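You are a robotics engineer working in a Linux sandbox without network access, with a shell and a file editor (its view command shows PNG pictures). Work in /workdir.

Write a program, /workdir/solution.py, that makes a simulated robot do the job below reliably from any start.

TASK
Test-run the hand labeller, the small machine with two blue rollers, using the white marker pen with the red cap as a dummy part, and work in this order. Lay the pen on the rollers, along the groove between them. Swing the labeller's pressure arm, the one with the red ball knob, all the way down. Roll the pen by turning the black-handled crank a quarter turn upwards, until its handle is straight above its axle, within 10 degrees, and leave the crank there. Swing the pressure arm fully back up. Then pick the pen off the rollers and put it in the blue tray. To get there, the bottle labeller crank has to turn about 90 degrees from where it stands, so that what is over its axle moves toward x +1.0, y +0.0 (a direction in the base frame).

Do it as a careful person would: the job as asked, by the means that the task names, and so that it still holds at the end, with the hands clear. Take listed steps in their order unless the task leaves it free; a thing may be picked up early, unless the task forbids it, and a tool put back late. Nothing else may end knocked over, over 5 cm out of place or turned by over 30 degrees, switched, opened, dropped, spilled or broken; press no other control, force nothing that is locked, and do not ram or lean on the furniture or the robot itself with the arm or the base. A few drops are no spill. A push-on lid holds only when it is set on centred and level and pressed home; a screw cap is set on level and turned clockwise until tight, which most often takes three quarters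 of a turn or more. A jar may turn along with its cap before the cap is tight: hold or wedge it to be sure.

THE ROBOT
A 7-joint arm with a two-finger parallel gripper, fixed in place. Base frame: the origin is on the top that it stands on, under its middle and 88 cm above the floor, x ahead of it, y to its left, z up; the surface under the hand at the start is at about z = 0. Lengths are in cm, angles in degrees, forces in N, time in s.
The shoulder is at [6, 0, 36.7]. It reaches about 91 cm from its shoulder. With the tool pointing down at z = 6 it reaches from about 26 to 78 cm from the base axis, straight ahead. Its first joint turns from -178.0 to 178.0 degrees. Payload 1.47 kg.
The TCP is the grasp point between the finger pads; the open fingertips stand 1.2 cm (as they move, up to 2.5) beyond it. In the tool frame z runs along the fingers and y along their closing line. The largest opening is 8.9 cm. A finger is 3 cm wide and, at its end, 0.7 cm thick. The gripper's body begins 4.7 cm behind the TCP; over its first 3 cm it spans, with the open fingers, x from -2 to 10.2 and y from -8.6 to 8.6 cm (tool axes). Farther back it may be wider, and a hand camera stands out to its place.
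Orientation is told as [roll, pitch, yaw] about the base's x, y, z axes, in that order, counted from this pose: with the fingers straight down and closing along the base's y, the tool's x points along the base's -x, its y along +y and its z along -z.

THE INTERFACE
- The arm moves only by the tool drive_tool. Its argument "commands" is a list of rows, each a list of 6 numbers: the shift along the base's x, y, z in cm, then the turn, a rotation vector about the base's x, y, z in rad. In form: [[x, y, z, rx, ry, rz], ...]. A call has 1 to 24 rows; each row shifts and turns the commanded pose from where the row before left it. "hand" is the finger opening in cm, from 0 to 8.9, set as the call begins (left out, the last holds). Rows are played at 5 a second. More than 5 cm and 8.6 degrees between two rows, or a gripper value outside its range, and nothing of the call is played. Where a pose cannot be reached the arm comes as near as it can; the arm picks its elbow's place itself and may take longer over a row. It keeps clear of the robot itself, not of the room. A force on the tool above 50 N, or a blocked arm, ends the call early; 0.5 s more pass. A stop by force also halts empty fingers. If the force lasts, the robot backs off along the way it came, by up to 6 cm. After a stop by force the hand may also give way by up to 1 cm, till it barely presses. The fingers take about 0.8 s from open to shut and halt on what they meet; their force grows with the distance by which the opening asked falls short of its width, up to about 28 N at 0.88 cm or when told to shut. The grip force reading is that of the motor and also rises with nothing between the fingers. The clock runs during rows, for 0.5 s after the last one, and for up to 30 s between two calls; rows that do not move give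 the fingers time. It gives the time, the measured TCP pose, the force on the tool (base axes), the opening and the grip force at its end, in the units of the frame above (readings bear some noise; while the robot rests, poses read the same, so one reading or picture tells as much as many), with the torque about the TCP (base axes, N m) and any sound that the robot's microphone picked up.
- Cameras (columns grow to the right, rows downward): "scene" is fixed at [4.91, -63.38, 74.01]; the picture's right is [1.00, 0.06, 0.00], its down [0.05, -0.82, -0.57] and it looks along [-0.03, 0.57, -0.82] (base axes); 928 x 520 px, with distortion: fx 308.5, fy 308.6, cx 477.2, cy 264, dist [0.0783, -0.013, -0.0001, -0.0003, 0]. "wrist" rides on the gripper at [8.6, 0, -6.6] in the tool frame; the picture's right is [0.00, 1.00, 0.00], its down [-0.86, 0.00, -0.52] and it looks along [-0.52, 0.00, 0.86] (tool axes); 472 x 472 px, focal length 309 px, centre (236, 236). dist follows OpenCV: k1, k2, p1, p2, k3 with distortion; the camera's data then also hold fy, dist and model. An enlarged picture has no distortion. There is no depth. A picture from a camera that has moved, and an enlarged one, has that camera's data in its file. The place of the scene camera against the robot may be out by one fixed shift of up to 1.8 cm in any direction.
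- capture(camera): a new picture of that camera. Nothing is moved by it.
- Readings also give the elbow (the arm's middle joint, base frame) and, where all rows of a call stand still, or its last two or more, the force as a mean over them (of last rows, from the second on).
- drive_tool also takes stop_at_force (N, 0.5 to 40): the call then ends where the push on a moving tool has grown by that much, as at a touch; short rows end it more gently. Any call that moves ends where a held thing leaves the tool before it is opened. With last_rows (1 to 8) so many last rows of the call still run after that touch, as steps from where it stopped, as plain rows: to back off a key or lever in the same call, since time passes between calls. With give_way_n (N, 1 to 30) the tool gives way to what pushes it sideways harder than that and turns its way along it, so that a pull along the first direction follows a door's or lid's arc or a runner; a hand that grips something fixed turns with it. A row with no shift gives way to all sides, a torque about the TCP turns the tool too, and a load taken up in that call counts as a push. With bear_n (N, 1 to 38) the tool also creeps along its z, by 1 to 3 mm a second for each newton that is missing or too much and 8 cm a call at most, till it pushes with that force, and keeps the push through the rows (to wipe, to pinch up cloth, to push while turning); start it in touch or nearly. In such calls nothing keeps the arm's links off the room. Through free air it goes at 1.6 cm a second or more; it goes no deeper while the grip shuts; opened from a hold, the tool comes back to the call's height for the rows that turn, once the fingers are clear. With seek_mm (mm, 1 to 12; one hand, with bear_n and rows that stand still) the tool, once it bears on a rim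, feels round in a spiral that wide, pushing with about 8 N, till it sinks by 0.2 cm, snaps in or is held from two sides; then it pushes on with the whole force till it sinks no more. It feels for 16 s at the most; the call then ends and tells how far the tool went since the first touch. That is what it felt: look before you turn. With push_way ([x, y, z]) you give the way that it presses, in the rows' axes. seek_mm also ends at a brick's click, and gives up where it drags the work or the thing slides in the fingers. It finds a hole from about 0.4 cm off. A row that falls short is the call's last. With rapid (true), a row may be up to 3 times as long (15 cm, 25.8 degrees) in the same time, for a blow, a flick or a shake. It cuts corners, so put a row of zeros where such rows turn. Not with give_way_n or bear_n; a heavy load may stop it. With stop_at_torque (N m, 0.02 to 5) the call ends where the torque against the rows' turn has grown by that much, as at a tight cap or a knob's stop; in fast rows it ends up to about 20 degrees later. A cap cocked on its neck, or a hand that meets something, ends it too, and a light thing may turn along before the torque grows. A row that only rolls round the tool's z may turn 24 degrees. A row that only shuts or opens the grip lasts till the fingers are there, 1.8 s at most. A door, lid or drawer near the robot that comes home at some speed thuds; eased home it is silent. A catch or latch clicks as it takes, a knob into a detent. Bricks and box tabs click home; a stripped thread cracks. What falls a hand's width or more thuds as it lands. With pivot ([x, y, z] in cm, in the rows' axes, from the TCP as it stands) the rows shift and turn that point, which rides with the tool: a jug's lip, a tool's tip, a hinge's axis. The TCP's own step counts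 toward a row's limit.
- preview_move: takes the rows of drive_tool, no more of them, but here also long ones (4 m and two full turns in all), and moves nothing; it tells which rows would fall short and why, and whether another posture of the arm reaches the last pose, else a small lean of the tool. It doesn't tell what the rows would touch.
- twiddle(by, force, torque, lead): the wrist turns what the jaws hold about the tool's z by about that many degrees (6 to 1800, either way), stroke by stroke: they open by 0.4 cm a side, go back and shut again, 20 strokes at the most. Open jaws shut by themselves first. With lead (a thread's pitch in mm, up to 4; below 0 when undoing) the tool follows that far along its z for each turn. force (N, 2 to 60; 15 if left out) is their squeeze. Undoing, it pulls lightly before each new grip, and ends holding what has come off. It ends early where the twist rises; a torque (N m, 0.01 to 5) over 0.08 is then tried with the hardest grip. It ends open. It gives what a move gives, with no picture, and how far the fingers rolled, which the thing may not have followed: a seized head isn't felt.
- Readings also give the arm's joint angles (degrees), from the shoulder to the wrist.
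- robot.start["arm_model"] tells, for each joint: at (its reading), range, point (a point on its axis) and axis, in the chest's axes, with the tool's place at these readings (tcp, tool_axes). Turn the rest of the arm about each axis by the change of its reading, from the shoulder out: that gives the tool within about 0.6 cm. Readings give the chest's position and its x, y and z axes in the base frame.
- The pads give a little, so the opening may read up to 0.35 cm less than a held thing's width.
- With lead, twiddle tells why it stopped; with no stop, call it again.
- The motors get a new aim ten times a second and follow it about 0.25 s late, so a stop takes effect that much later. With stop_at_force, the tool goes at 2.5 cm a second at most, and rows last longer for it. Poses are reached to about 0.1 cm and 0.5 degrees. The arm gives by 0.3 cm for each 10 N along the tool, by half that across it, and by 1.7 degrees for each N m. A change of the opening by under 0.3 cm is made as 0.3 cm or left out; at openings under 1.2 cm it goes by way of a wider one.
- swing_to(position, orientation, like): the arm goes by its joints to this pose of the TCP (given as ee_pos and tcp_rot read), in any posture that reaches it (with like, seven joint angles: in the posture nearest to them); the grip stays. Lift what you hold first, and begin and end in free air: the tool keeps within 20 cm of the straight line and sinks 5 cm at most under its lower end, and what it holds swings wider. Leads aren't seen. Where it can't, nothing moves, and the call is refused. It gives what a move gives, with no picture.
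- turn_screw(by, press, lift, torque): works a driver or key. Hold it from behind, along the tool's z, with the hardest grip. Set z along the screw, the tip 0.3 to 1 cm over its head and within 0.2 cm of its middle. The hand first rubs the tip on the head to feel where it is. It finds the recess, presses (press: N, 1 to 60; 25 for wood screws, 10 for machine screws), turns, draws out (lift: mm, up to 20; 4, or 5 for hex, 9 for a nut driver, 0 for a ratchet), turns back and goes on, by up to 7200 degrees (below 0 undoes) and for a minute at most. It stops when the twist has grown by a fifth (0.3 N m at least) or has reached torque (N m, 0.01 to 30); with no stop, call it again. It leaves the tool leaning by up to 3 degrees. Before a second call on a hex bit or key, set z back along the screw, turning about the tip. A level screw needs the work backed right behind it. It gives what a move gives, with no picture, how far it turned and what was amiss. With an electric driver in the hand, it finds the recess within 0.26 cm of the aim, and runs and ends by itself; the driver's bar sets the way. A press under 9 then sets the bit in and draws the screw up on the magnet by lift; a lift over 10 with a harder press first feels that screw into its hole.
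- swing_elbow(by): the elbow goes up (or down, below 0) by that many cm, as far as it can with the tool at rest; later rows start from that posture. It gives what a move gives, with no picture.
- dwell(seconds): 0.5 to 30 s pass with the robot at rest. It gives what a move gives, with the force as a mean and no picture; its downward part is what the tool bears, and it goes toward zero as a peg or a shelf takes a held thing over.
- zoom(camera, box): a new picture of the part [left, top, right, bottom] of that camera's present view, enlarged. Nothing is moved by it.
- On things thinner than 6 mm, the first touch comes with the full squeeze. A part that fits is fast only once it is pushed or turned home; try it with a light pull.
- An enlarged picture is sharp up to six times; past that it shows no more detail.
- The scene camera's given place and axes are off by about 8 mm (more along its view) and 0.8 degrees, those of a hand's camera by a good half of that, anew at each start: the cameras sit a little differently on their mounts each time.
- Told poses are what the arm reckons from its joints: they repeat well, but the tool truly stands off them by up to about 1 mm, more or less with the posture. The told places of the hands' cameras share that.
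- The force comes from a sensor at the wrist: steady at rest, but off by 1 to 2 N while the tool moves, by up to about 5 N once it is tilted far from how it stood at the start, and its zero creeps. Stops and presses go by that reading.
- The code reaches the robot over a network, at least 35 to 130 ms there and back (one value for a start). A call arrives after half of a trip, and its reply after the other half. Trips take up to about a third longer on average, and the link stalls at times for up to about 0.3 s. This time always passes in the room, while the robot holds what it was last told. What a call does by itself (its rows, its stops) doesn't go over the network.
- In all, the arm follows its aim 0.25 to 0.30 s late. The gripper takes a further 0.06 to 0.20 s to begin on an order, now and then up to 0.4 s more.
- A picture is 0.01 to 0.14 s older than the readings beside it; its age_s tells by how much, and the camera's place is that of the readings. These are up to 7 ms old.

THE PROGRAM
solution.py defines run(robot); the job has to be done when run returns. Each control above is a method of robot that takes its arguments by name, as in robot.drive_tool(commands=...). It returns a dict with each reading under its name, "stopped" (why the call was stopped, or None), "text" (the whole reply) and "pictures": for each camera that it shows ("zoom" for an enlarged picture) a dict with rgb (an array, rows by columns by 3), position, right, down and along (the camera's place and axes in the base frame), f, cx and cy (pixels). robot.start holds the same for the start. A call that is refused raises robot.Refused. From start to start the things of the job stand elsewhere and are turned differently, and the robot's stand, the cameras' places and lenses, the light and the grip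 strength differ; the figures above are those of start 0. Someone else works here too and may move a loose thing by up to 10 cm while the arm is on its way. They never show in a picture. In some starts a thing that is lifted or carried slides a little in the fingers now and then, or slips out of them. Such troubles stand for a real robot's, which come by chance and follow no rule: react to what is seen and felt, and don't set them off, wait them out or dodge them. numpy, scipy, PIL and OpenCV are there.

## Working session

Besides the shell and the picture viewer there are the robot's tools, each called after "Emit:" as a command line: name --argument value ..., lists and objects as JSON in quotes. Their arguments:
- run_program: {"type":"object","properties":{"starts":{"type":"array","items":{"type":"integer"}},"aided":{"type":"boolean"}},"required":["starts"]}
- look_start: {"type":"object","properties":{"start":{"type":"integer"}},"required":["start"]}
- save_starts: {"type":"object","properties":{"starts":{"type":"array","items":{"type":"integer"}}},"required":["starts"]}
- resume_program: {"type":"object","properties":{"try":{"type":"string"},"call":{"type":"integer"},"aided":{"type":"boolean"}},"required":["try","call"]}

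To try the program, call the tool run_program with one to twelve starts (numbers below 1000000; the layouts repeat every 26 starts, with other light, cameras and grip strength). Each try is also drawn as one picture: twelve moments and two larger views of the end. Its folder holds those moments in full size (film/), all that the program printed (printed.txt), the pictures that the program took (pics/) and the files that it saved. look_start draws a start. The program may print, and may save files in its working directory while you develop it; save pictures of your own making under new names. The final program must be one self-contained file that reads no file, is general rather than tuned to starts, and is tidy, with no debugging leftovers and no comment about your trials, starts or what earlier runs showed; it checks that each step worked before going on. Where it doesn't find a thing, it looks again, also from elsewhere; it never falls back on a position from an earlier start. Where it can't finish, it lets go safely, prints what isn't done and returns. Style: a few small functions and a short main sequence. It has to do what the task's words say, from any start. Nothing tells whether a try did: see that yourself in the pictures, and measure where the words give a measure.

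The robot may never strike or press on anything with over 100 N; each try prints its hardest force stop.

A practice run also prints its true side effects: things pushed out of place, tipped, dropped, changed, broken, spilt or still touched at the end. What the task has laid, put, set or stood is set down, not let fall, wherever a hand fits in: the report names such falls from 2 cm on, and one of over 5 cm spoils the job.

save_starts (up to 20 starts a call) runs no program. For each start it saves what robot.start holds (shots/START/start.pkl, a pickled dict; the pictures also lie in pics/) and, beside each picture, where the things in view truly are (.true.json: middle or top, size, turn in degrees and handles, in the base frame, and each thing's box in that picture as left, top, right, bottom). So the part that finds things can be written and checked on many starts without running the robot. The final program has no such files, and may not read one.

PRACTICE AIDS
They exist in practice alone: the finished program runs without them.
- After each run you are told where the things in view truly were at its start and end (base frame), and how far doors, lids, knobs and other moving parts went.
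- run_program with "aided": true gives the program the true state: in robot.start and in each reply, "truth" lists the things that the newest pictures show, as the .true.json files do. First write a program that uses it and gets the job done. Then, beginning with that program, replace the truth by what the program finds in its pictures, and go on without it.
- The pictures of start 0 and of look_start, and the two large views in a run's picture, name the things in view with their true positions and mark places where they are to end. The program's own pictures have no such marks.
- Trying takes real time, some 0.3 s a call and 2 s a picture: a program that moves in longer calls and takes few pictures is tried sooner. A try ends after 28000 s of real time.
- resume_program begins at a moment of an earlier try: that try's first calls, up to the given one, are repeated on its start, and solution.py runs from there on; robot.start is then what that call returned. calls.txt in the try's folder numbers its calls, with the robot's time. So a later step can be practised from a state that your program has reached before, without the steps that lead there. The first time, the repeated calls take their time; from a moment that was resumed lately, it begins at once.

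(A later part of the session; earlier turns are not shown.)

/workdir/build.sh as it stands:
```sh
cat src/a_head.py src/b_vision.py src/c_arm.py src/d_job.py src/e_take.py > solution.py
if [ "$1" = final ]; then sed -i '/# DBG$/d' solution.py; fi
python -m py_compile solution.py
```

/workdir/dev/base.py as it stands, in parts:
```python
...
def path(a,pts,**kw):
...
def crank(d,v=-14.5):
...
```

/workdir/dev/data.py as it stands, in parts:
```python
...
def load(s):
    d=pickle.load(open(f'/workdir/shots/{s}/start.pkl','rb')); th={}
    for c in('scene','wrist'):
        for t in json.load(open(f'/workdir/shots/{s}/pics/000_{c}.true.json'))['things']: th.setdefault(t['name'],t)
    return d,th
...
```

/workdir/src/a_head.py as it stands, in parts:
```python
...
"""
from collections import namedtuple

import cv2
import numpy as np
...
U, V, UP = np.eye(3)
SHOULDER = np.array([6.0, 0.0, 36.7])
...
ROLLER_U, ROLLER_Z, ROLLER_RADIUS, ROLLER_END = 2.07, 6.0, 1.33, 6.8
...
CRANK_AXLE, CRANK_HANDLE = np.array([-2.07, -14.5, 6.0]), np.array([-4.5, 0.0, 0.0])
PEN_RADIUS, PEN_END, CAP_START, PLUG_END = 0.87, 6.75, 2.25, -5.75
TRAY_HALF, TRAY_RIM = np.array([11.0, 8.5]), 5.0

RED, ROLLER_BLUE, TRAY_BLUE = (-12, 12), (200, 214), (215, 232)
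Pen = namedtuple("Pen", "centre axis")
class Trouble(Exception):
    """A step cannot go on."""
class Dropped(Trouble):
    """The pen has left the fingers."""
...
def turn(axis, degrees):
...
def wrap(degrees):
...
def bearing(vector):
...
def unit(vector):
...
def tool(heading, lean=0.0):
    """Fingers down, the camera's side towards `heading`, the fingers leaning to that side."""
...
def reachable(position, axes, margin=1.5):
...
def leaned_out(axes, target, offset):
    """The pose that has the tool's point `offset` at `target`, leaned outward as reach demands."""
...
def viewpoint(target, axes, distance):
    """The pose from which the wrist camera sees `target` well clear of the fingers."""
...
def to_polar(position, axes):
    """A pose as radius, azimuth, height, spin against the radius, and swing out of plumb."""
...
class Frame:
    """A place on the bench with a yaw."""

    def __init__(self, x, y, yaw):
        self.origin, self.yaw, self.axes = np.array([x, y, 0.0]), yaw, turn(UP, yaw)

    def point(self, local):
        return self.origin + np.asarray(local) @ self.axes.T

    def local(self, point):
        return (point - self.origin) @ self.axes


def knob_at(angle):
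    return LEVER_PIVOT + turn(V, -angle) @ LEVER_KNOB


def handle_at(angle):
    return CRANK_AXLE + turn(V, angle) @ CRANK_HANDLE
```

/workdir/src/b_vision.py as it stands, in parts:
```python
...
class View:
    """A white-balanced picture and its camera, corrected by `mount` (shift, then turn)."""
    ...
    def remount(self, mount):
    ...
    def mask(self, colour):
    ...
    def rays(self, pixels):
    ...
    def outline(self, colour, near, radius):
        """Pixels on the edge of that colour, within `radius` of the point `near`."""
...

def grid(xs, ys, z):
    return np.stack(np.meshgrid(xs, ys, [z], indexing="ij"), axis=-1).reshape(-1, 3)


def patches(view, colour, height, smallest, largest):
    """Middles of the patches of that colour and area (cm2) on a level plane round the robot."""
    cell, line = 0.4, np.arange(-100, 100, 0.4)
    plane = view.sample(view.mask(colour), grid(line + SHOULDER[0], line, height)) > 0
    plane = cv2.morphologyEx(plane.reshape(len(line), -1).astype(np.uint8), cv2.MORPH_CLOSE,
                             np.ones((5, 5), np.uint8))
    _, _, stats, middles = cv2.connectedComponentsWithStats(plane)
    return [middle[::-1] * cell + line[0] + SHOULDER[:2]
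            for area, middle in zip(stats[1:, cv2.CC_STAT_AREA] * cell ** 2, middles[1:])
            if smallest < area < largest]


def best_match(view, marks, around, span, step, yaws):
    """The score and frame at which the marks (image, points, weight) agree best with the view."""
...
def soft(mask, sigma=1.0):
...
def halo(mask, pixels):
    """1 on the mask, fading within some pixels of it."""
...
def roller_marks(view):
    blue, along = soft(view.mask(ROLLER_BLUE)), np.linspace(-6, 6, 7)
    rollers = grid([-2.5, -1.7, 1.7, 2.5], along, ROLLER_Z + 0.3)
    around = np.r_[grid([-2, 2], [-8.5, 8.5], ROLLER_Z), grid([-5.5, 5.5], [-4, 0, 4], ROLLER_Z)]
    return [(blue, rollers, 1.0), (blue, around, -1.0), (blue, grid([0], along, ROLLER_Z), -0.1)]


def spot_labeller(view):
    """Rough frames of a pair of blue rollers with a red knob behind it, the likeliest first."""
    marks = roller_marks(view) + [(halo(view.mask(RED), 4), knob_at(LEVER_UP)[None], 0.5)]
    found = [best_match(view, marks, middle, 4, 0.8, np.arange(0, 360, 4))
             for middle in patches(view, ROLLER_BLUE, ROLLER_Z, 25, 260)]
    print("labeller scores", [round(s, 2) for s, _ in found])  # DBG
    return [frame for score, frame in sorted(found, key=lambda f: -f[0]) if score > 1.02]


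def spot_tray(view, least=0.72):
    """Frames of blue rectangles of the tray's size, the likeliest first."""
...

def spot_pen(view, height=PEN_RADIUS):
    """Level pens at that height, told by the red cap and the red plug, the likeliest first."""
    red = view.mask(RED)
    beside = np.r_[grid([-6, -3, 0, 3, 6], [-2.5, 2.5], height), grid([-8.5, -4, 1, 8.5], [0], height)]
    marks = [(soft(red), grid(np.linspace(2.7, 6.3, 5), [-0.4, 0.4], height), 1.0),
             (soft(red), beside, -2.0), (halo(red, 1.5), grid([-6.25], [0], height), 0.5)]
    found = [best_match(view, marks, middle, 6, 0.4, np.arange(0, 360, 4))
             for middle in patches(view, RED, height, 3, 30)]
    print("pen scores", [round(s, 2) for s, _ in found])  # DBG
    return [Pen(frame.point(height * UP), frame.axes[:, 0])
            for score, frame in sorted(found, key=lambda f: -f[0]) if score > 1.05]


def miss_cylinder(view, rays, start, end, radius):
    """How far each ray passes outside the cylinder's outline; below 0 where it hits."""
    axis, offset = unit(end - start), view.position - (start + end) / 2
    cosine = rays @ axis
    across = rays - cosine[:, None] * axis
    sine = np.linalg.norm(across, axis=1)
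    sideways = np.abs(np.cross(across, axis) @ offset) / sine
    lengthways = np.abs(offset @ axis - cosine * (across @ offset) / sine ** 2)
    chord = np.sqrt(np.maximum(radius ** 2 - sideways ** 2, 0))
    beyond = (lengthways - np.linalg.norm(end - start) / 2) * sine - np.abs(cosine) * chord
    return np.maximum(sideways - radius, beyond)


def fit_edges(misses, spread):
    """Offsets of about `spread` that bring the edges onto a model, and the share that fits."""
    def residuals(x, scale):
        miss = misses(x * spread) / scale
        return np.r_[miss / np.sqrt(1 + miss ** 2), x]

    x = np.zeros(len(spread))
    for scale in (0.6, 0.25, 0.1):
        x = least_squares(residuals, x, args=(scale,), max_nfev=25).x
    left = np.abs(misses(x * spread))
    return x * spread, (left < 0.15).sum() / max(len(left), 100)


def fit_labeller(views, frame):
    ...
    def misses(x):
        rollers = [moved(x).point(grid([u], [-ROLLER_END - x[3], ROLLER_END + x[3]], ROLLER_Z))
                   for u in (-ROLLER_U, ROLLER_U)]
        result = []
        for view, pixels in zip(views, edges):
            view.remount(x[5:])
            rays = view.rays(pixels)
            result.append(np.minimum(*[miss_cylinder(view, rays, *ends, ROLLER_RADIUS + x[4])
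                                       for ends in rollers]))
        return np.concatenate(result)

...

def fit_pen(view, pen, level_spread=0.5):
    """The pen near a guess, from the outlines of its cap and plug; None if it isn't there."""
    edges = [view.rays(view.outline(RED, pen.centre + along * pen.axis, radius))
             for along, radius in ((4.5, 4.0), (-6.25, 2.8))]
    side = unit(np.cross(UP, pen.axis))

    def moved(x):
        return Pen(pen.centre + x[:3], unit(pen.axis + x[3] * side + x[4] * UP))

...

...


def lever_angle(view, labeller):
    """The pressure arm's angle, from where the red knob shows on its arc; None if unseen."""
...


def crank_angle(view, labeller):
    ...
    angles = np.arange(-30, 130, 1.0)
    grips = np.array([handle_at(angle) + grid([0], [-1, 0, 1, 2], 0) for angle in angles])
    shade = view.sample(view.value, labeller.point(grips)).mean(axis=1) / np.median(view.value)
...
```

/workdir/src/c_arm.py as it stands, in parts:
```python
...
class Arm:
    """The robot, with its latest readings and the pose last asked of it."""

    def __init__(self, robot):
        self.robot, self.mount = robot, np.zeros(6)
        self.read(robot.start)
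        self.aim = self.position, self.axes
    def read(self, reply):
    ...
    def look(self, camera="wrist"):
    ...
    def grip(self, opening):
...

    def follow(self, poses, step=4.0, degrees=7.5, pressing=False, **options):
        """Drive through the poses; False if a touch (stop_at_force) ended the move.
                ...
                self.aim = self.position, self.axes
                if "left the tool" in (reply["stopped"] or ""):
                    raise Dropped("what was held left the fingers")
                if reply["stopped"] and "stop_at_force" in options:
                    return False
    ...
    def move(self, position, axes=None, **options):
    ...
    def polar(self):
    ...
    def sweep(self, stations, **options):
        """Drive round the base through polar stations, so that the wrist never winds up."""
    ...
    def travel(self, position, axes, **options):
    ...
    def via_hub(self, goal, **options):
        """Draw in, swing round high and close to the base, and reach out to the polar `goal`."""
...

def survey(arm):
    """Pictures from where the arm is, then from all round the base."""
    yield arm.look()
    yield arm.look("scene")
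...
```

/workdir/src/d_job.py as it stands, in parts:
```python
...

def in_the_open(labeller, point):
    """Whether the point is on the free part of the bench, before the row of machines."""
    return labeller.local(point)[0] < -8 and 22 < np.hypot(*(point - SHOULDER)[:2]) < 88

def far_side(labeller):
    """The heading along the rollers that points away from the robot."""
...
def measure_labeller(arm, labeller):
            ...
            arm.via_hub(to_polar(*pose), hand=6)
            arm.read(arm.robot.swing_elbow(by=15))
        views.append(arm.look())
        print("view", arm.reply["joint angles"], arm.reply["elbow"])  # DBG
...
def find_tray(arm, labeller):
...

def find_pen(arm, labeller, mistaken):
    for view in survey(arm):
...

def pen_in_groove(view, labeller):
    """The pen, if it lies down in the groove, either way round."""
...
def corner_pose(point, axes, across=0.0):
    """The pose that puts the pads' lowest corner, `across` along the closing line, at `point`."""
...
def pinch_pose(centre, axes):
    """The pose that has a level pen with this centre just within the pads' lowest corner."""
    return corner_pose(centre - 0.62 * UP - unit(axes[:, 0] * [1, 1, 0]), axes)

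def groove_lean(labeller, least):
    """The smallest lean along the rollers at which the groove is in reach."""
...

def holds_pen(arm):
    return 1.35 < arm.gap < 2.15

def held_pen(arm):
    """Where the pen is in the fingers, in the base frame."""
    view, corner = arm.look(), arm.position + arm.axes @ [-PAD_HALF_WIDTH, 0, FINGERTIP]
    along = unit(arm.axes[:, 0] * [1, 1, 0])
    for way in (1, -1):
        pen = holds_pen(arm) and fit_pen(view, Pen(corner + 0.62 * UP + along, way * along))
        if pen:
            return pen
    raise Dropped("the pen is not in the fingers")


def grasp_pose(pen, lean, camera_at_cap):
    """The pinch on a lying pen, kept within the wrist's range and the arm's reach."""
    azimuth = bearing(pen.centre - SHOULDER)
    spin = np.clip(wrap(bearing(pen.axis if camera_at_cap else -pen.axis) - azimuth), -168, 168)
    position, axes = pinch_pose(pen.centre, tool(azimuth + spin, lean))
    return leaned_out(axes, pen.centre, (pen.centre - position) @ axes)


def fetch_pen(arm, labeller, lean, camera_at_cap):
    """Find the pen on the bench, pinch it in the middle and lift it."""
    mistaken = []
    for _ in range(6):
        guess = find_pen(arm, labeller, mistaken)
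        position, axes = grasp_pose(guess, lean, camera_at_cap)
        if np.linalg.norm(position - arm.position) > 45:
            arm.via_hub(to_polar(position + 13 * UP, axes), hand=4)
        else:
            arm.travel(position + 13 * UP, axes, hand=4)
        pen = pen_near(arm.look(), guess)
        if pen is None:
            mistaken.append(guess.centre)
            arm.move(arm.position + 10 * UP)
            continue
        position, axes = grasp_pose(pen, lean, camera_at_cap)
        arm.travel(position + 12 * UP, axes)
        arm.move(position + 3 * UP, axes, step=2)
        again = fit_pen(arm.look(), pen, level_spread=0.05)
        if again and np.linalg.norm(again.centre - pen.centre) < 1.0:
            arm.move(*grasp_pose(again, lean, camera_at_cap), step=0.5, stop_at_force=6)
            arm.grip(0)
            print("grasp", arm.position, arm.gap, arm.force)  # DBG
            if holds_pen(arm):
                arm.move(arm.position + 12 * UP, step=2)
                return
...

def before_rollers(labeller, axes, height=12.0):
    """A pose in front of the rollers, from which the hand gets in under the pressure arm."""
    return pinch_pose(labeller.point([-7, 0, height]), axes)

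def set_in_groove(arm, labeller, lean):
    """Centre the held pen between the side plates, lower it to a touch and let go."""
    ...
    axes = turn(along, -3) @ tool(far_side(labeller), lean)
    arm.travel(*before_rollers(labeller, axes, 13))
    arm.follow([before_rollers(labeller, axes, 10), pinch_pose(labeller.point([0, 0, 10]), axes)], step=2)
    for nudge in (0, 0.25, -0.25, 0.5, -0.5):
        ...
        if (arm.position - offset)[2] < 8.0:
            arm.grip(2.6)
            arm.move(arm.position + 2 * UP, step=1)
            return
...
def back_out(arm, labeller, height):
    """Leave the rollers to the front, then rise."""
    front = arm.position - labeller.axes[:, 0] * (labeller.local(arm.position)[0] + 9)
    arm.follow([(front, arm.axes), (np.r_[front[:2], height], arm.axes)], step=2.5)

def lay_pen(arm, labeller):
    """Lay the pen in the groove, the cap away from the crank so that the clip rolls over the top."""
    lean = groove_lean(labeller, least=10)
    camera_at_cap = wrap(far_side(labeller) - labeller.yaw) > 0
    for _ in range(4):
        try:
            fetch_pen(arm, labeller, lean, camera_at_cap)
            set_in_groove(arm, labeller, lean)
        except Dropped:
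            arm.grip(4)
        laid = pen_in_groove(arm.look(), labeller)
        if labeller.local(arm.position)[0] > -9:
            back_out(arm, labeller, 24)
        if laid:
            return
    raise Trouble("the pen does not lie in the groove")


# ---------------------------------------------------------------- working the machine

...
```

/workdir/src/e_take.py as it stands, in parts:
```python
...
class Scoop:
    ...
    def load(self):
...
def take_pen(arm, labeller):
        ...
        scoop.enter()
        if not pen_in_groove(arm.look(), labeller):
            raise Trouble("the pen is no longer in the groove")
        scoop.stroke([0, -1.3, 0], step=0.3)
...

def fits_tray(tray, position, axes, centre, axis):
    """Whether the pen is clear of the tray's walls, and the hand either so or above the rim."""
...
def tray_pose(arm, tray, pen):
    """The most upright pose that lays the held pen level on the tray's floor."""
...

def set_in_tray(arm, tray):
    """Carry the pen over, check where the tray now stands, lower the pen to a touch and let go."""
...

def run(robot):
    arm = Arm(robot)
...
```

```bash
cd /workdir; ls runs/037_start0/pics | head -20; cat runs/037_start0/pics/017_wrist.json; cat > dev/pv.py <<'E'
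import sys,json,glob; sys.path.insert(0,'/workdir')
exec(open('/workdir/src/a_head.py').read()+open('/workdir/src/b_vision.py').read())
def pic(f):
    j=json.load(open(f.replace('.png','.json'))); j={k:(np.array(v) if isinstance(v,list) else v) for k,v in j.items()}
    j['rgb']=cv2.imread(f)[...,::-1].copy(); return j
def px(v,X):
    l=(np.atleast_2d(X)-v.position)@v.axes; return l[:,:2]/l[:,2:]*v.focal+v.middle
def circ(c,a,r):
    s=unit(np.cross(a,[.1,.2,1])); t=np.cross(a,s); th=np.linspace(0,6.283,60)[:,None]; return c+r*(np.cos(th)*s+np.sin(th)*t)
def draw(im,v,X,k,col=(0,255,0)):
    cv2.polylines(im,[np.rint((px(v,X)+.5)*k).astype(np.int32)],False,col,1)
E
cat > dev/t6.py <<'E'
exec(open('dev/pv.py').read())
m=np.array([-.04,-.02,-.84,-.28,-.04,-.1]); c=np.array([40.2,-47.2,.87]); a=turn(UP,-12)@U
fs=sorted(glob.glob('runs/037_start0/pics/*wrist.png')); print(fs[:8])
out=[]
for f in [fs[5],fs[6],sorted(glob.glob('runs/038_start0/pics/*wrist.png'))[0]]:
    p=pic(f); v=View(p,m); k=3; im=cv2.resize(p['rgb'][...,::-1],None,fx=k,fy=k,interpolation=cv2.INTER_CUBIC)
    for s in(-6.75,-5.75,2.25,6.75): draw(im,v,circ(c+s*a,a,.87),k)
    for q in v.outline(RED,c,9): cv2.circle(im,tuple(np.rint((q+.5)*k).astype(int).tolist()),1,(255,255,0),-1)
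    out.append(im[200:1300,500:950])
cv2.imwrite('pics/m0.png',np.hstack(out))
E
python dev/t6.py
```

```text
000_scene.json
000_scene.png
000_wrist.json
000_wrist.png
001_wrist.json
001_wrist.png
004_wrist.json
004_wrist.png
007_wrist.json
007_wrist.png
010_wrist.json
010_wrist.png
011_wrist.json
011_wrist.png
012_scene.json
012_scene.png
016_wrist.json
016_wrist.png
020_wrist.json
020_wrist.png
['runs/037_start0/pics/000_wrist.png', 'runs/037_start0/pics/001_wrist.png', 'runs/037_start0/pics/004_wrist.png', 'runs/037_start0/pics/007_wrist.png', 'runs/037_start0/pics/010_wrist.png', 'runs/037_start0/pics/011_wrist.png', 'runs/037_start0/pics/016_wrist.png', 'runs/037_start0/pics/020_wrist.png']cat: runs/037_start0/pics/017_wrist.json: No such file or directory
```

View /workdir/pics/m0.png

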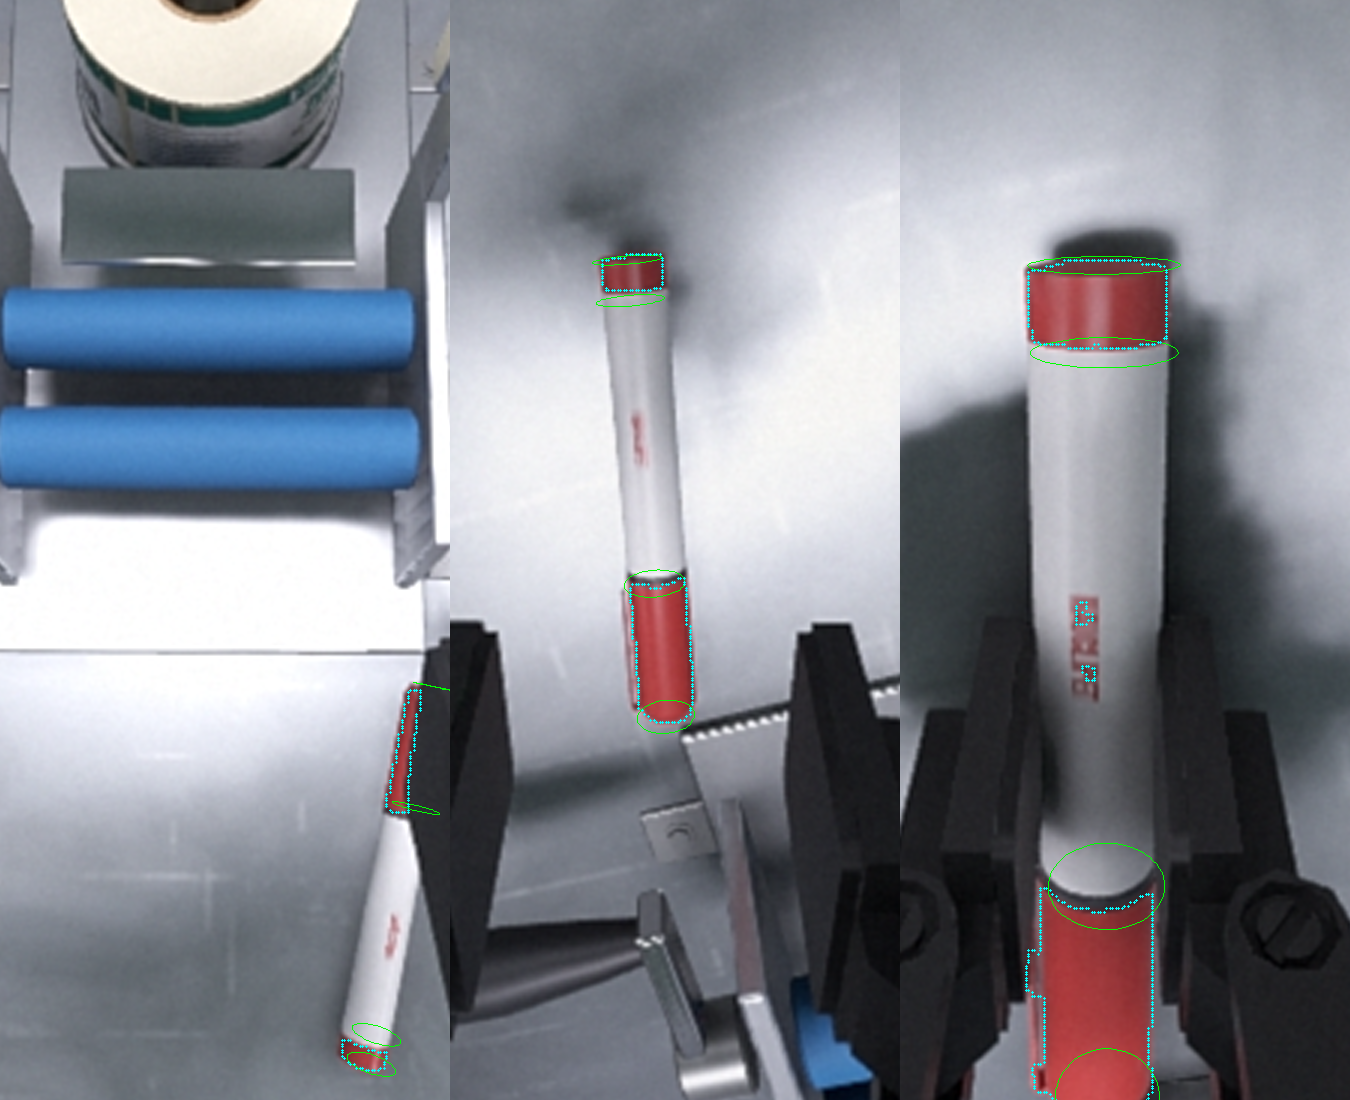

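```bash
cd /workdir; python - <<'E'
import re
s=open('src/b_vision.py').read()
a=s.index('def miss_cylinder'); b=s.index('def fit_edges')
s=s[:a]+'''def miss_cylinder(view, rays, start, end, radius):
    """How far each ray passes outside a cylinder's coat, or its end face at `end`; below 0 inside."""
    axis, offset = unit(end - start), view.position - start
    cosine = rays @ axis
    across = rays - cosine[:, None] * axis
    sine = np.linalg.norm(across, axis=1)
    sideways = np.abs(np.cross(across, axis) @ offset) / sine
    along = offset @ axis - cosine * (across @ offset) / sine ** 2
    slant = cosine / sine * np.sqrt(np.maximum(radius ** 2 - sideways ** 2, 0))
    beyond = np.maximum(slant - along, along - np.abs(slant) - np.linalg.norm(end - start))
    return np.maximum(sideways - radius, beyond * sine)


'''+s[b:]
open('src/b_vision.py','w').write(s)
E
cat > dev/t7.py <<'E'
exec(open('dev/pv.py').read())
m=np.array([-.04,-.02,-.84,-.28,-.04,-.1]); c=np.array([40.2,-47.2,.87])
fs=['runs/037_start0/pics/016_wrist.png','runs/037_start0/pics/020_wrist.png','runs/006_start0/pics/005_wrist.png','runs/037_start0/pics/004_wrist.png','runs/037_start0/pics/007_wrist.png']
vs=[View(pic(f),m) for f in fs]; a0=turn(UP,-12)@U
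E=[[v.outline(RED,c+s*a0,r) for s,r in((4.5,3.2),(-6.25,2))] for v in vs]
print([[len(e) for e in x] for x in E])
def mis(x):
    cc=c+np.r_[x[:2],0]; a=turn(UP,-12+x[2])@U; out=[]
    for v,e in zip(vs,E):
        v.remount(m+x[9:])
        out.append(miss_cylinder(v,v.rays(e[0]),cc+(2.25+x[3])*a,cc+(6.75+x[4])*a,.85+x[5]))
        out.append(miss_cylinder(v,v.rays(e[1]),cc+(-5.75+x[6])*a,cc+(-6.75+x[7])*a,.85+x[8]))
    return np.concatenate(out)
for sp in (.001,.1):
    x,sh=fit_edges(mis,np.r_[.3,.3,2,.3,.3,.1,.3,.01,.1,[sp]*6]); print(x.round(3),sh, np.median(abs(mis(x))))
E
python dev/t7.py
```

```text
[[120, 58], [193, 106], [192, 212], [192, 0], [130, 0]]
[ 0.032  0.094 -0.003 -0.28  -0.32  -0.043 -0.248  0.001 -0.043  0.
 -0.    -0.     0.     0.    -0.   ] 0.8154613466334164 0.04316329539187946
[-0.034  0.134 -0.063 -0.191 -0.207 -0.017 -0.24   0.001 -0.035  0.057
 -0.04  -0.19  -0.075 -0.061 -0.187] 0.857024106400665 0.030641206406461414
```

```bash
cd /workdir; python - <<'E'
s=open('src/a_head.py').read()
s=s.replace('''PEN_RADIUS, PEN_END, CAP_START, PLUG_END = 0.87, 6.75, 2.25, -5.75
TRAY_HALF, TRAY_RIM = np.array([11.0, 8.5]), 5.0
''','''PEN_RADIUS, PEN_END, PEN_ON_ROLLERS = 0.87, 6.75, 7.9
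CAP, PLUG, RED_RADIUS = (2.03, 6.55), (-6.0, -6.75), 0.82
TRAY_RIM = 5.0

# Solid parts as boxes, each from its lowest to its highest corner, in their own frames.
MACHINE = np.array([
    [[-3.4, -7.0, 4.6], [3.4, 7.0, 7.3]],
    [[-5.5, 7.0, 0.0], [8.5, 7.7, 7.5]],
    [[-5.5, -7.7, 0.0], [8.5, -7.0, 7.5]],
    [[-7.7, -16.3, 4.8], [-1.0, -7.7, 7.2]],
    [[-3.2, -16.3, 4.8], [-1.0, -9.5, 11.7]],
    [[5.9, -8.2, 18.5], [13.0, 8.2, 26.0]],
    [[5.9, 6.8, 0.0], [13.0, 8.2, 22.0]],
    [[5.9, -8.2, 0.0], [13.0, -6.8, 22.0]]])
TRAY_WALLS = np.array([
    [[9.3, -8.5, 0.0], [11.0, 8.5, 5.0]], [[-11.0, -8.5, 0.0], [-9.3, 8.5, 5.0]],
    [[-11.0, 6.8, 0.0], [11.0, 8.5, 5.0]], [[-11.0, -8.5, 0.0], [11.0, -6.8, 5.0]]])
''')
s=s.replace('''    """A place on the bench with a yaw."""

    def __init__(self, x, y, yaw):
        self.origin, self.yaw, self.axes = np.array([x, y, 0.0]), yaw, turn(UP, yaw)
''','''    """A place on the bench with a yaw."""

    def __init__(self, x, y, yaw):
        self.origin, self.yaw, self.axes = np.array([x, y, 0.0]), yaw, turn(UP, yaw)
''')
s=s.replace('''        return (point - self.origin) @ self.axes

''','''        return (point - self.origin) @ self.axes

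    def meets(self, boxes, points, margin=0.4):
        local = self.local(points)[:, None]
        return ((local > boxes[:, 0] - margin) & (local < boxes[:, 1] + margin)).all(axis=2).any()


def grid(xs, ys, zs):
    return np.stack(np.meshgrid(xs, ys, zs, indexing="ij"), axis=-1).reshape(-1, 3)


def hand_points(position, axes):
    """Points on the nearly shut hand, all but its fingertips."""
    fingers = [grid([-1.5, 0, 1.5], [-y, y], z) for y, z in
               ((2.5, 0.5), (2.8, -0.7), (3.8, -2.2), (4.9, -3.5), (5.6, -4.8), (6.3, -6), (6.3, -8.5))]
    body = grid([-3.7, 0, 3.7], [-5.3, 0, 5.3], [-6.5, -9, -12, -15])
    camera = grid([6, 7.5, 9, 10.5], [-2.3, 0, 2.3], -6.3)
    return position + np.concatenate(fingers + [body, camera, grid(-5.5, [-2, 2], -8)]) @ axes.T

''')
open('src/a_head.py','w').write(s)
s=open('src/b_vision.py').read()
a=s.index('def grid('); b=s.index('def patches')
s=s[:a]+s[b:]
a=s.index('def spot_pen'); b=s.index('def miss_cylinder')
s=s[:a]+'''def spot_pen(view):
    """Level pens on the bench or as high as the rollers, told by cap and plug, the likeliest first."""
    red, found = view.mask(RED), []
    for height in (PEN_RADIUS, PEN_ON_ROLLERS):
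        beside = np.r_[grid([-6, -3, 0, 3, 6], [-2.5, 2.5], height), grid([-8, -4.5, 1, 8], 0, height)]
        marks = [(soft(red), grid(np.linspace(2.5, 6.1, 5), [-0.4, 0.4], height), 1.0),
                 (soft(red), beside, -2.0), (halo(red, 1.5), grid(-6.35, 0, height), 0.5)]
        for middle in patches(view, RED, height, 3, 30):
            score, frame = best_match(view, marks, middle, 6, 0.4, np.arange(0, 360, 4))
            found.append((score, Pen(frame.point(height * UP), frame.axes[:, 0])))
    print("pen scores", [(round(float(s), 2), float(p.centre[2])) for s, p in found if s > 1])  # DBG
    return [pen for score, pen in sorted(found, key=lambda f: -f[0]) if score > 1.1]


'''+s[b:]
a=s.index('def fit_pen'); b=s.index('def lever_angle')
s=s[:a]+'''def fit_pen(view, pen):
    """The pen near a guess, from the outlines of its cap and plug; None if it isn't there."""
    edges = [view.rays(view.outline(RED, pen.centre + np.mean(part) * pen.axis, radius))
             for part, radius in ((CAP, 4.2), (PLUG, 3.0))]
    side = unit(np.cross(UP, pen.axis))

    def moved(x):
        return Pen(pen.centre + x[:3], unit(pen.axis + x[3] * side + x[4] * UP))

    def misses(x):
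        centre, axis = moved(x)
        return np.concatenate([miss_cylinder(view, rays, *(centre + np.outer(part, axis)), RED_RADIUS)
                               for rays, part in zip(edges, (CAP, PLUG))])

    if min(map(len, edges)) < 15:
        return None
    x, share = fit_edges(misses, np.array([1, 1, 0.3, 0.2, 0.05]))
    print("fit pen", moved(x).centre.round(2), moved(x).axis.round(3), round(share, 2))  # DBG
    return moved(x) if share > 0.6 else None


'''+s[b:]
s=s.replace('grid([0], along, ROLLER_Z)','grid(0, along, ROLLER_Z)').replace('grid([u], [-ROLLER_END','grid(u, [-ROLLER_END').replace('grid([0], [-1, 0, 1, 2], 0)','grid(0, [-1, 0, 1, 2], 0)').replace('[round(s, 2) for s, _ in found]','[round(float(s), 2) for s, _ in found]')
open('src/b_vision.py','w').write(s)

s=open('src/c_arm.py').read()
s=s.replace('''        self.robot, self.mount = robot, np.zeros(6)
''','''        self.robot, self.mount, self.held = robot, np.zeros(6), None
''').replace('''    """The robot, with its latest readings and the pose last asked of it."""''','''    """The robot with its latest readings, the pose last asked of it and the pen it holds, in tool axes."""''')
s=s.replace('''                if "left the tool" in (reply["stopped"] or ""):
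''','''                if "left the tool" in (reply["stopped"] or ""):
                    self.held = None
''')
s=s.replace('''    def follow(self''','''    def pinch(self, pen):
        """Shut the fingers on that pen; whether they have it."""
        self.grip(0)
        if 1.35 < self.gap < 2.15:
            self.held = Pen((pen.centre - self.position) @ self.axes, pen.axis @ self.axes)
        return self.held is not None

    def release(self):
        self.held = None
        self.grip(2.7)

    def follow(self''')
open('src/c_arm.py','w').write(s)

s=open('src/d_job.py').read()
s=s.replace('''            arm.read(arm.robot.swing_elbow(by=15))
''','')
a=s.index('def find_pen'); b=s.index('def pen_in_groove')
s=s[:a]+'''def likely_pens(view, labeller):
    """The pens in the view that lie before the machines or on top of the rollers."""
    def likely(centre):
        if centre[2] > TRAY_RIM:
            return np.all(np.abs(labeller.local(centre)[:2]) < [6, 9])
        return in_the_open(labeller, centre, front=-4)

    return [pen for pen in spot_pen(view) if likely(pen.centre)]


def find_pen(arm, labeller):
    """Spot the pen, then measure it from close above."""
    for view in survey(arm):
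        for guess in likely_pens(view, labeller)[:1]:
            arm.approach(*viewpoint(guess.centre, turn(labeller.axes[:, 1], -12) @ tool(far_side(labeller), 15), 32))
            close = arm.look()
            for pen in likely_pens(close, labeller):
                pen = fit_pen(close, pen)
                if pen:
                    return pen
    raise Trouble("the pen was not found")


'''+s[b:]
s=s.replace('''def in_the_open(labeller, point):''','''def in_the_open(labeller, point, front=-15):''').replace("labeller.local(point)[0] < -8 and","labeller.local(point)[0] < front and")
a=s.index('def holds_pen'); b=s.index('def before_rollers')
s=s[:a]+'''def held_pen(arm):
    """Where the pen now is in the fingers, in the base frame."""
    pen = fit_pen(arm.look(), Pen(arm.position + arm.axes @ arm.held.centre, arm.axes @ arm.held.axis))
    if arm.gap < 1.0:
        arm.held = None
        raise Dropped("the pen is not in the fingers")
    if pen:
        arm.held = Pen((pen.centre - arm.position) @ arm.axes, pen.axis @ arm.axes)
    print("in hand", arm.held.centre.round(2), arm.held.axis.round(3))  # DBG
    return Pen(arm.position + arm.axes @ arm.held.centre, arm.axes @ arm.held.axis)


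def plan_grasp(pen, lean, camera_at_cap, obstacles):
    """The plainest pinch on the lying pen that is in reach and clear of the (frame, boxes) given."""
    azimuth = bearing(pen.centre - SHOULDER)
    centre = pen.centre if pen.centre[2] > 1.2 else np.r_[pen.centre[:2], PEN_RADIUS]
    choices = product((True, False), range(-24, 25, 4), (0, -1.5, 1.5, -3, 3, -4.5))
    for at_cap, roll, shift in sorted(choices, key=lambda c: 9 * (c[0] != camera_at_cap) + abs(c[1]) + 2 * abs(c[2])):
        heading = azimuth + np.clip(wrap(bearing(pen.axis) + 180 * (not at_cap) - azimuth), -168, 168)
        axes = turn(turn(UP, heading) @ U, roll) @ tool(heading, lean)
        position, _ = pinch_pose(centre + shift * pen.axis, axes)
        path = np.concatenate([hand_points(position - back * axes[:, 2], axes) for back in range(0, 12, 2)])
        if reachable(position, axes, 1.0) and not any(frame.meets(boxes, path) for frame, boxes in obstacles):
            print("plan", at_cap, roll, shift)  # DBG
            return position, axes
    raise Trouble("the pen lies where the hand cannot get at it")


def fetch_pen(arm, labeller, lean, obstacles):
    """Find the lying pen, pinch it and lift it, if possible so that the cap will point away from the crank."""
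    camera_at_cap = wrap(far_side(labeller) - labeller.yaw) > 0
    for _ in range(5):
        pen = find_pen(arm, labeller)
        position, axes = plan_grasp(pen, lean, camera_at_cap, obstacles)
        above = position - 13 * axes[:, 2]
        arm.sweep([to_polar(above + 3 * UP, axes), to_polar(above, axes)], hand=3)
        for back in (3, 0):
            pen = fit_pen(arm.look(), pen)
            if pen is None:
                break
            closer, closer_axes = plan_grasp(pen, lean, camera_at_cap, obstacles)
            if np.linalg.norm(closer - position) > 2 or np.trace(closer_axes.T @ axes) < 2.9:
                break
            position, axes = closer, closer_axes
            arm.move(position - back * axes[:, 2], axes, step=2 if back else 0.5, **({} if back else {"stop_at_force": 6}))
        else:
            if arm.pinch(pen):
                print("grasp", (arm.position - position).round(2), arm.gap, arm.force)  # DBG
                arm.move(arm.position + max(3, 11.5 - pen.centre[2]) * unit(UP - axes[:, 2]), step=2)
                return
        arm.move(above, hand=3)
    raise Trouble("the pen could not be picked up")


'''+s[b:]
s=s.replace('''    return corner_pose(centre - 0.62 * UP - unit(axes[:, 0] * [1, 1, 0]), axes)''','''    along = unit(np.cross(UP, axes[:, 1]) * np.sign(np.cross(UP, axes[:, 1]) @ axes[:, 0]))
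    down = np.cross(along, axes[:, 1])
    return corner_pose(centre + (0.65 - 0.9 * abs(axes[2, 1])) * down - along, axes)''')
s=s.replace('''            arm.grip(2.6)
            arm.move(arm.position + 2 * UP, step=1)''','''            arm.release()
            arm.move(arm.position + 2 * UP, step=1)''')
a=s.index('def lay_pen'); b=s.index('# ---------------------------------------------------------------- working the machine')
s=s[:a]+'''def lay_pen(arm, labeller):
    lean = groove_lean(labeller, least=10)
    for _ in range(4):
        try:
            fetch_pen(arm, labeller, lean, [(labeller, MACHINE)])
            set_in_groove(arm, labeller, lean)
        except Dropped:
            arm.release()
        laid = pen_in_groove(arm.look(), labeller)
        back_out(arm, labeller, 24)
        if laid:
            return
    raise Trouble("the pen does not lie in the groove")


'''+s[b:]
s=s.replace('''    front = arm.position - labeller.axes[:, 0] * (labeller.local(arm.position)[0] + 9)''','''    front = arm.position - labeller.axes[:, 0] * max(0, labeller.local(arm.position)[0] + 8)''')
s=s.replace("arm.travel(*before_rollers(labeller, axes, 13))","arm.travel(*before_rollers(labeller, axes))").replace("def before_rollers(labeller, axes, height=12.0)","def before_rollers(labeller, axes, height=11.5)").replace("labeller.point([-7, 0, height])","labeller.point([-9, 0, height])")
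s=s.replace("arm.follow([before_rollers(labeller, axes, 10), pinch_pose(labeller.point([0, 0, 10]), axes)], step=2)","arm.move(*pinch_pose(labeller.point([0, 0, 10]), axes), step=2)")
open('src/d_job.py','w').write(s)

s=open('src/c_arm.py').read()
s=s.replace('''

def survey''','''
    def approach(self, position, axes):
        """Go to a pose in free air: straight on if it is near, else by way of the hub."""
        if np.linalg.norm(position - self.position) < 32:
            self.travel(position, axes)
        else:
            self.via_hub(to_polar(position, axes))


def survey''')
open('src/c_arm.py','w').write(s)
s=open('src/a_head.py').read()
s=s.replace("from collections import namedtuple\n","from collections import namedtuple\nfrom itertools import product\n")
open('src/a_head.py','w').write(s)

s=open('src/e_take.py').read()
s=s.replace('''        if not pen_in_groove(arm.look(), labeller):
''','''        pen = pen_in_groove(arm.look(), labeller)
        if not pen:
''').replace('''        arm.grip(0)
        print("closed", arm.gap)  # DBG
        if holds_pen(arm):
''','''        centre = pinch_centre(arm, pen)
        got = arm.pinch(Pen(centre, pen.axis))
        print("closed", arm.gap)  # DBG
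        if got:
''').replace("centre = pinch_centre(arm, pen)","centre = labeller.point([1.3, labeller.local(pen.centre)[1], 8.3])")
a=s.index('def fits_tray'); b=s.index('def run(')
s=s[:a]+'''def tray_pose(arm, tray):
    """The most upright pose that lays the held pen level on the tray's floor, clear of the walls."""
    centre, axis = arm.held
    lean = np.degrees(np.arctan(axis[2] / axis[0]))
    azimuth, spin = bearing(tray.origin - SHOULDER), arm.polar()[3]
    shifts = (-3, -1.5, 0, 1.5, 3)

    def cost(choice):
        new_spin, roll, x, y = choice
        askew = np.sin(np.radians(azimuth + new_spin - tray.yaw))
        return abs(roll) + 2 * np.hypot(x, y) + abs(new_spin - spin) / 30 + 10 * askew ** 2

    for new_spin, roll, x, y in sorted(product(range(-140, 141, 10), range(-32, 33, 4), shifts, shifts), key=cost):
        along, place = turn(UP, azimuth + new_spin) @ U, tray.point([x, y, PEN_RADIUS + 0.3])
        axes = turn(along, roll) @ tool(azimuth + new_spin, lean)
        position = place - axes @ centre
        pen = place + np.outer(np.linspace(-PEN_END, PEN_END, 7), along)
        if reachable(position, axes, 1.0) and not tray.meets(TRAY_WALLS, pen, 1.4) \\
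                and not tray.meets(TRAY_WALLS, hand_points(position, axes), 0.7):
            print("tray plan", new_spin, roll, x, y)  # DBG
            return position, axes
    raise Trouble("the tray is out of reach")


def set_in_tray(arm, labeller, tray):
    """Carry the pen over, check that the tray still stands there, lower the pen to a touch and let go."""
    for _ in range(3):
        position, axes = tray_pose(arm, tray)
        arm.travel(*leaned_out(axes, position + 16 * UP, np.zeros(3)))
        seen = spot_tray(arm.look(), least=0.4)
        print("tray seen", [(t.origin - tray.origin).round(1) for t in seen])  # DBG
        if seen and np.linalg.norm(seen[0].origin - tray.origin) < 2:
            held_pen(arm)
            position, axes = tray_pose(arm, tray)
            arm.travel(position + 8 * UP, axes)
            arm.move(position + 1.5 * UP, axes, step=2)
            arm.move(position - 1.0 * UP, axes, step=0.25, stop_at_force=3.5)
            print("tray touch", (arm.position - position).round(2), arm.force)  # DBG
            if arm.position[2] < position[2] + 1.4:
                arm.release()
                arm.move(*leaned_out(axes, position + 16 * UP, np.zeros(3)), step=2)
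                return tray
            arm.move(position + 16 * UP, step=2)
        tray = find_tray(arm, labeller)
    raise Trouble("the pen could not be set down in the tray")


'''+s[b:]
s=s.replace("set_in_tray(arm, tray)","set_in_tray(arm, labeller, tray)")
open('src/e_take.py','w').write(s)
E
sh build.sh; wc -l solution.py
```

```text
903 solution.py
```

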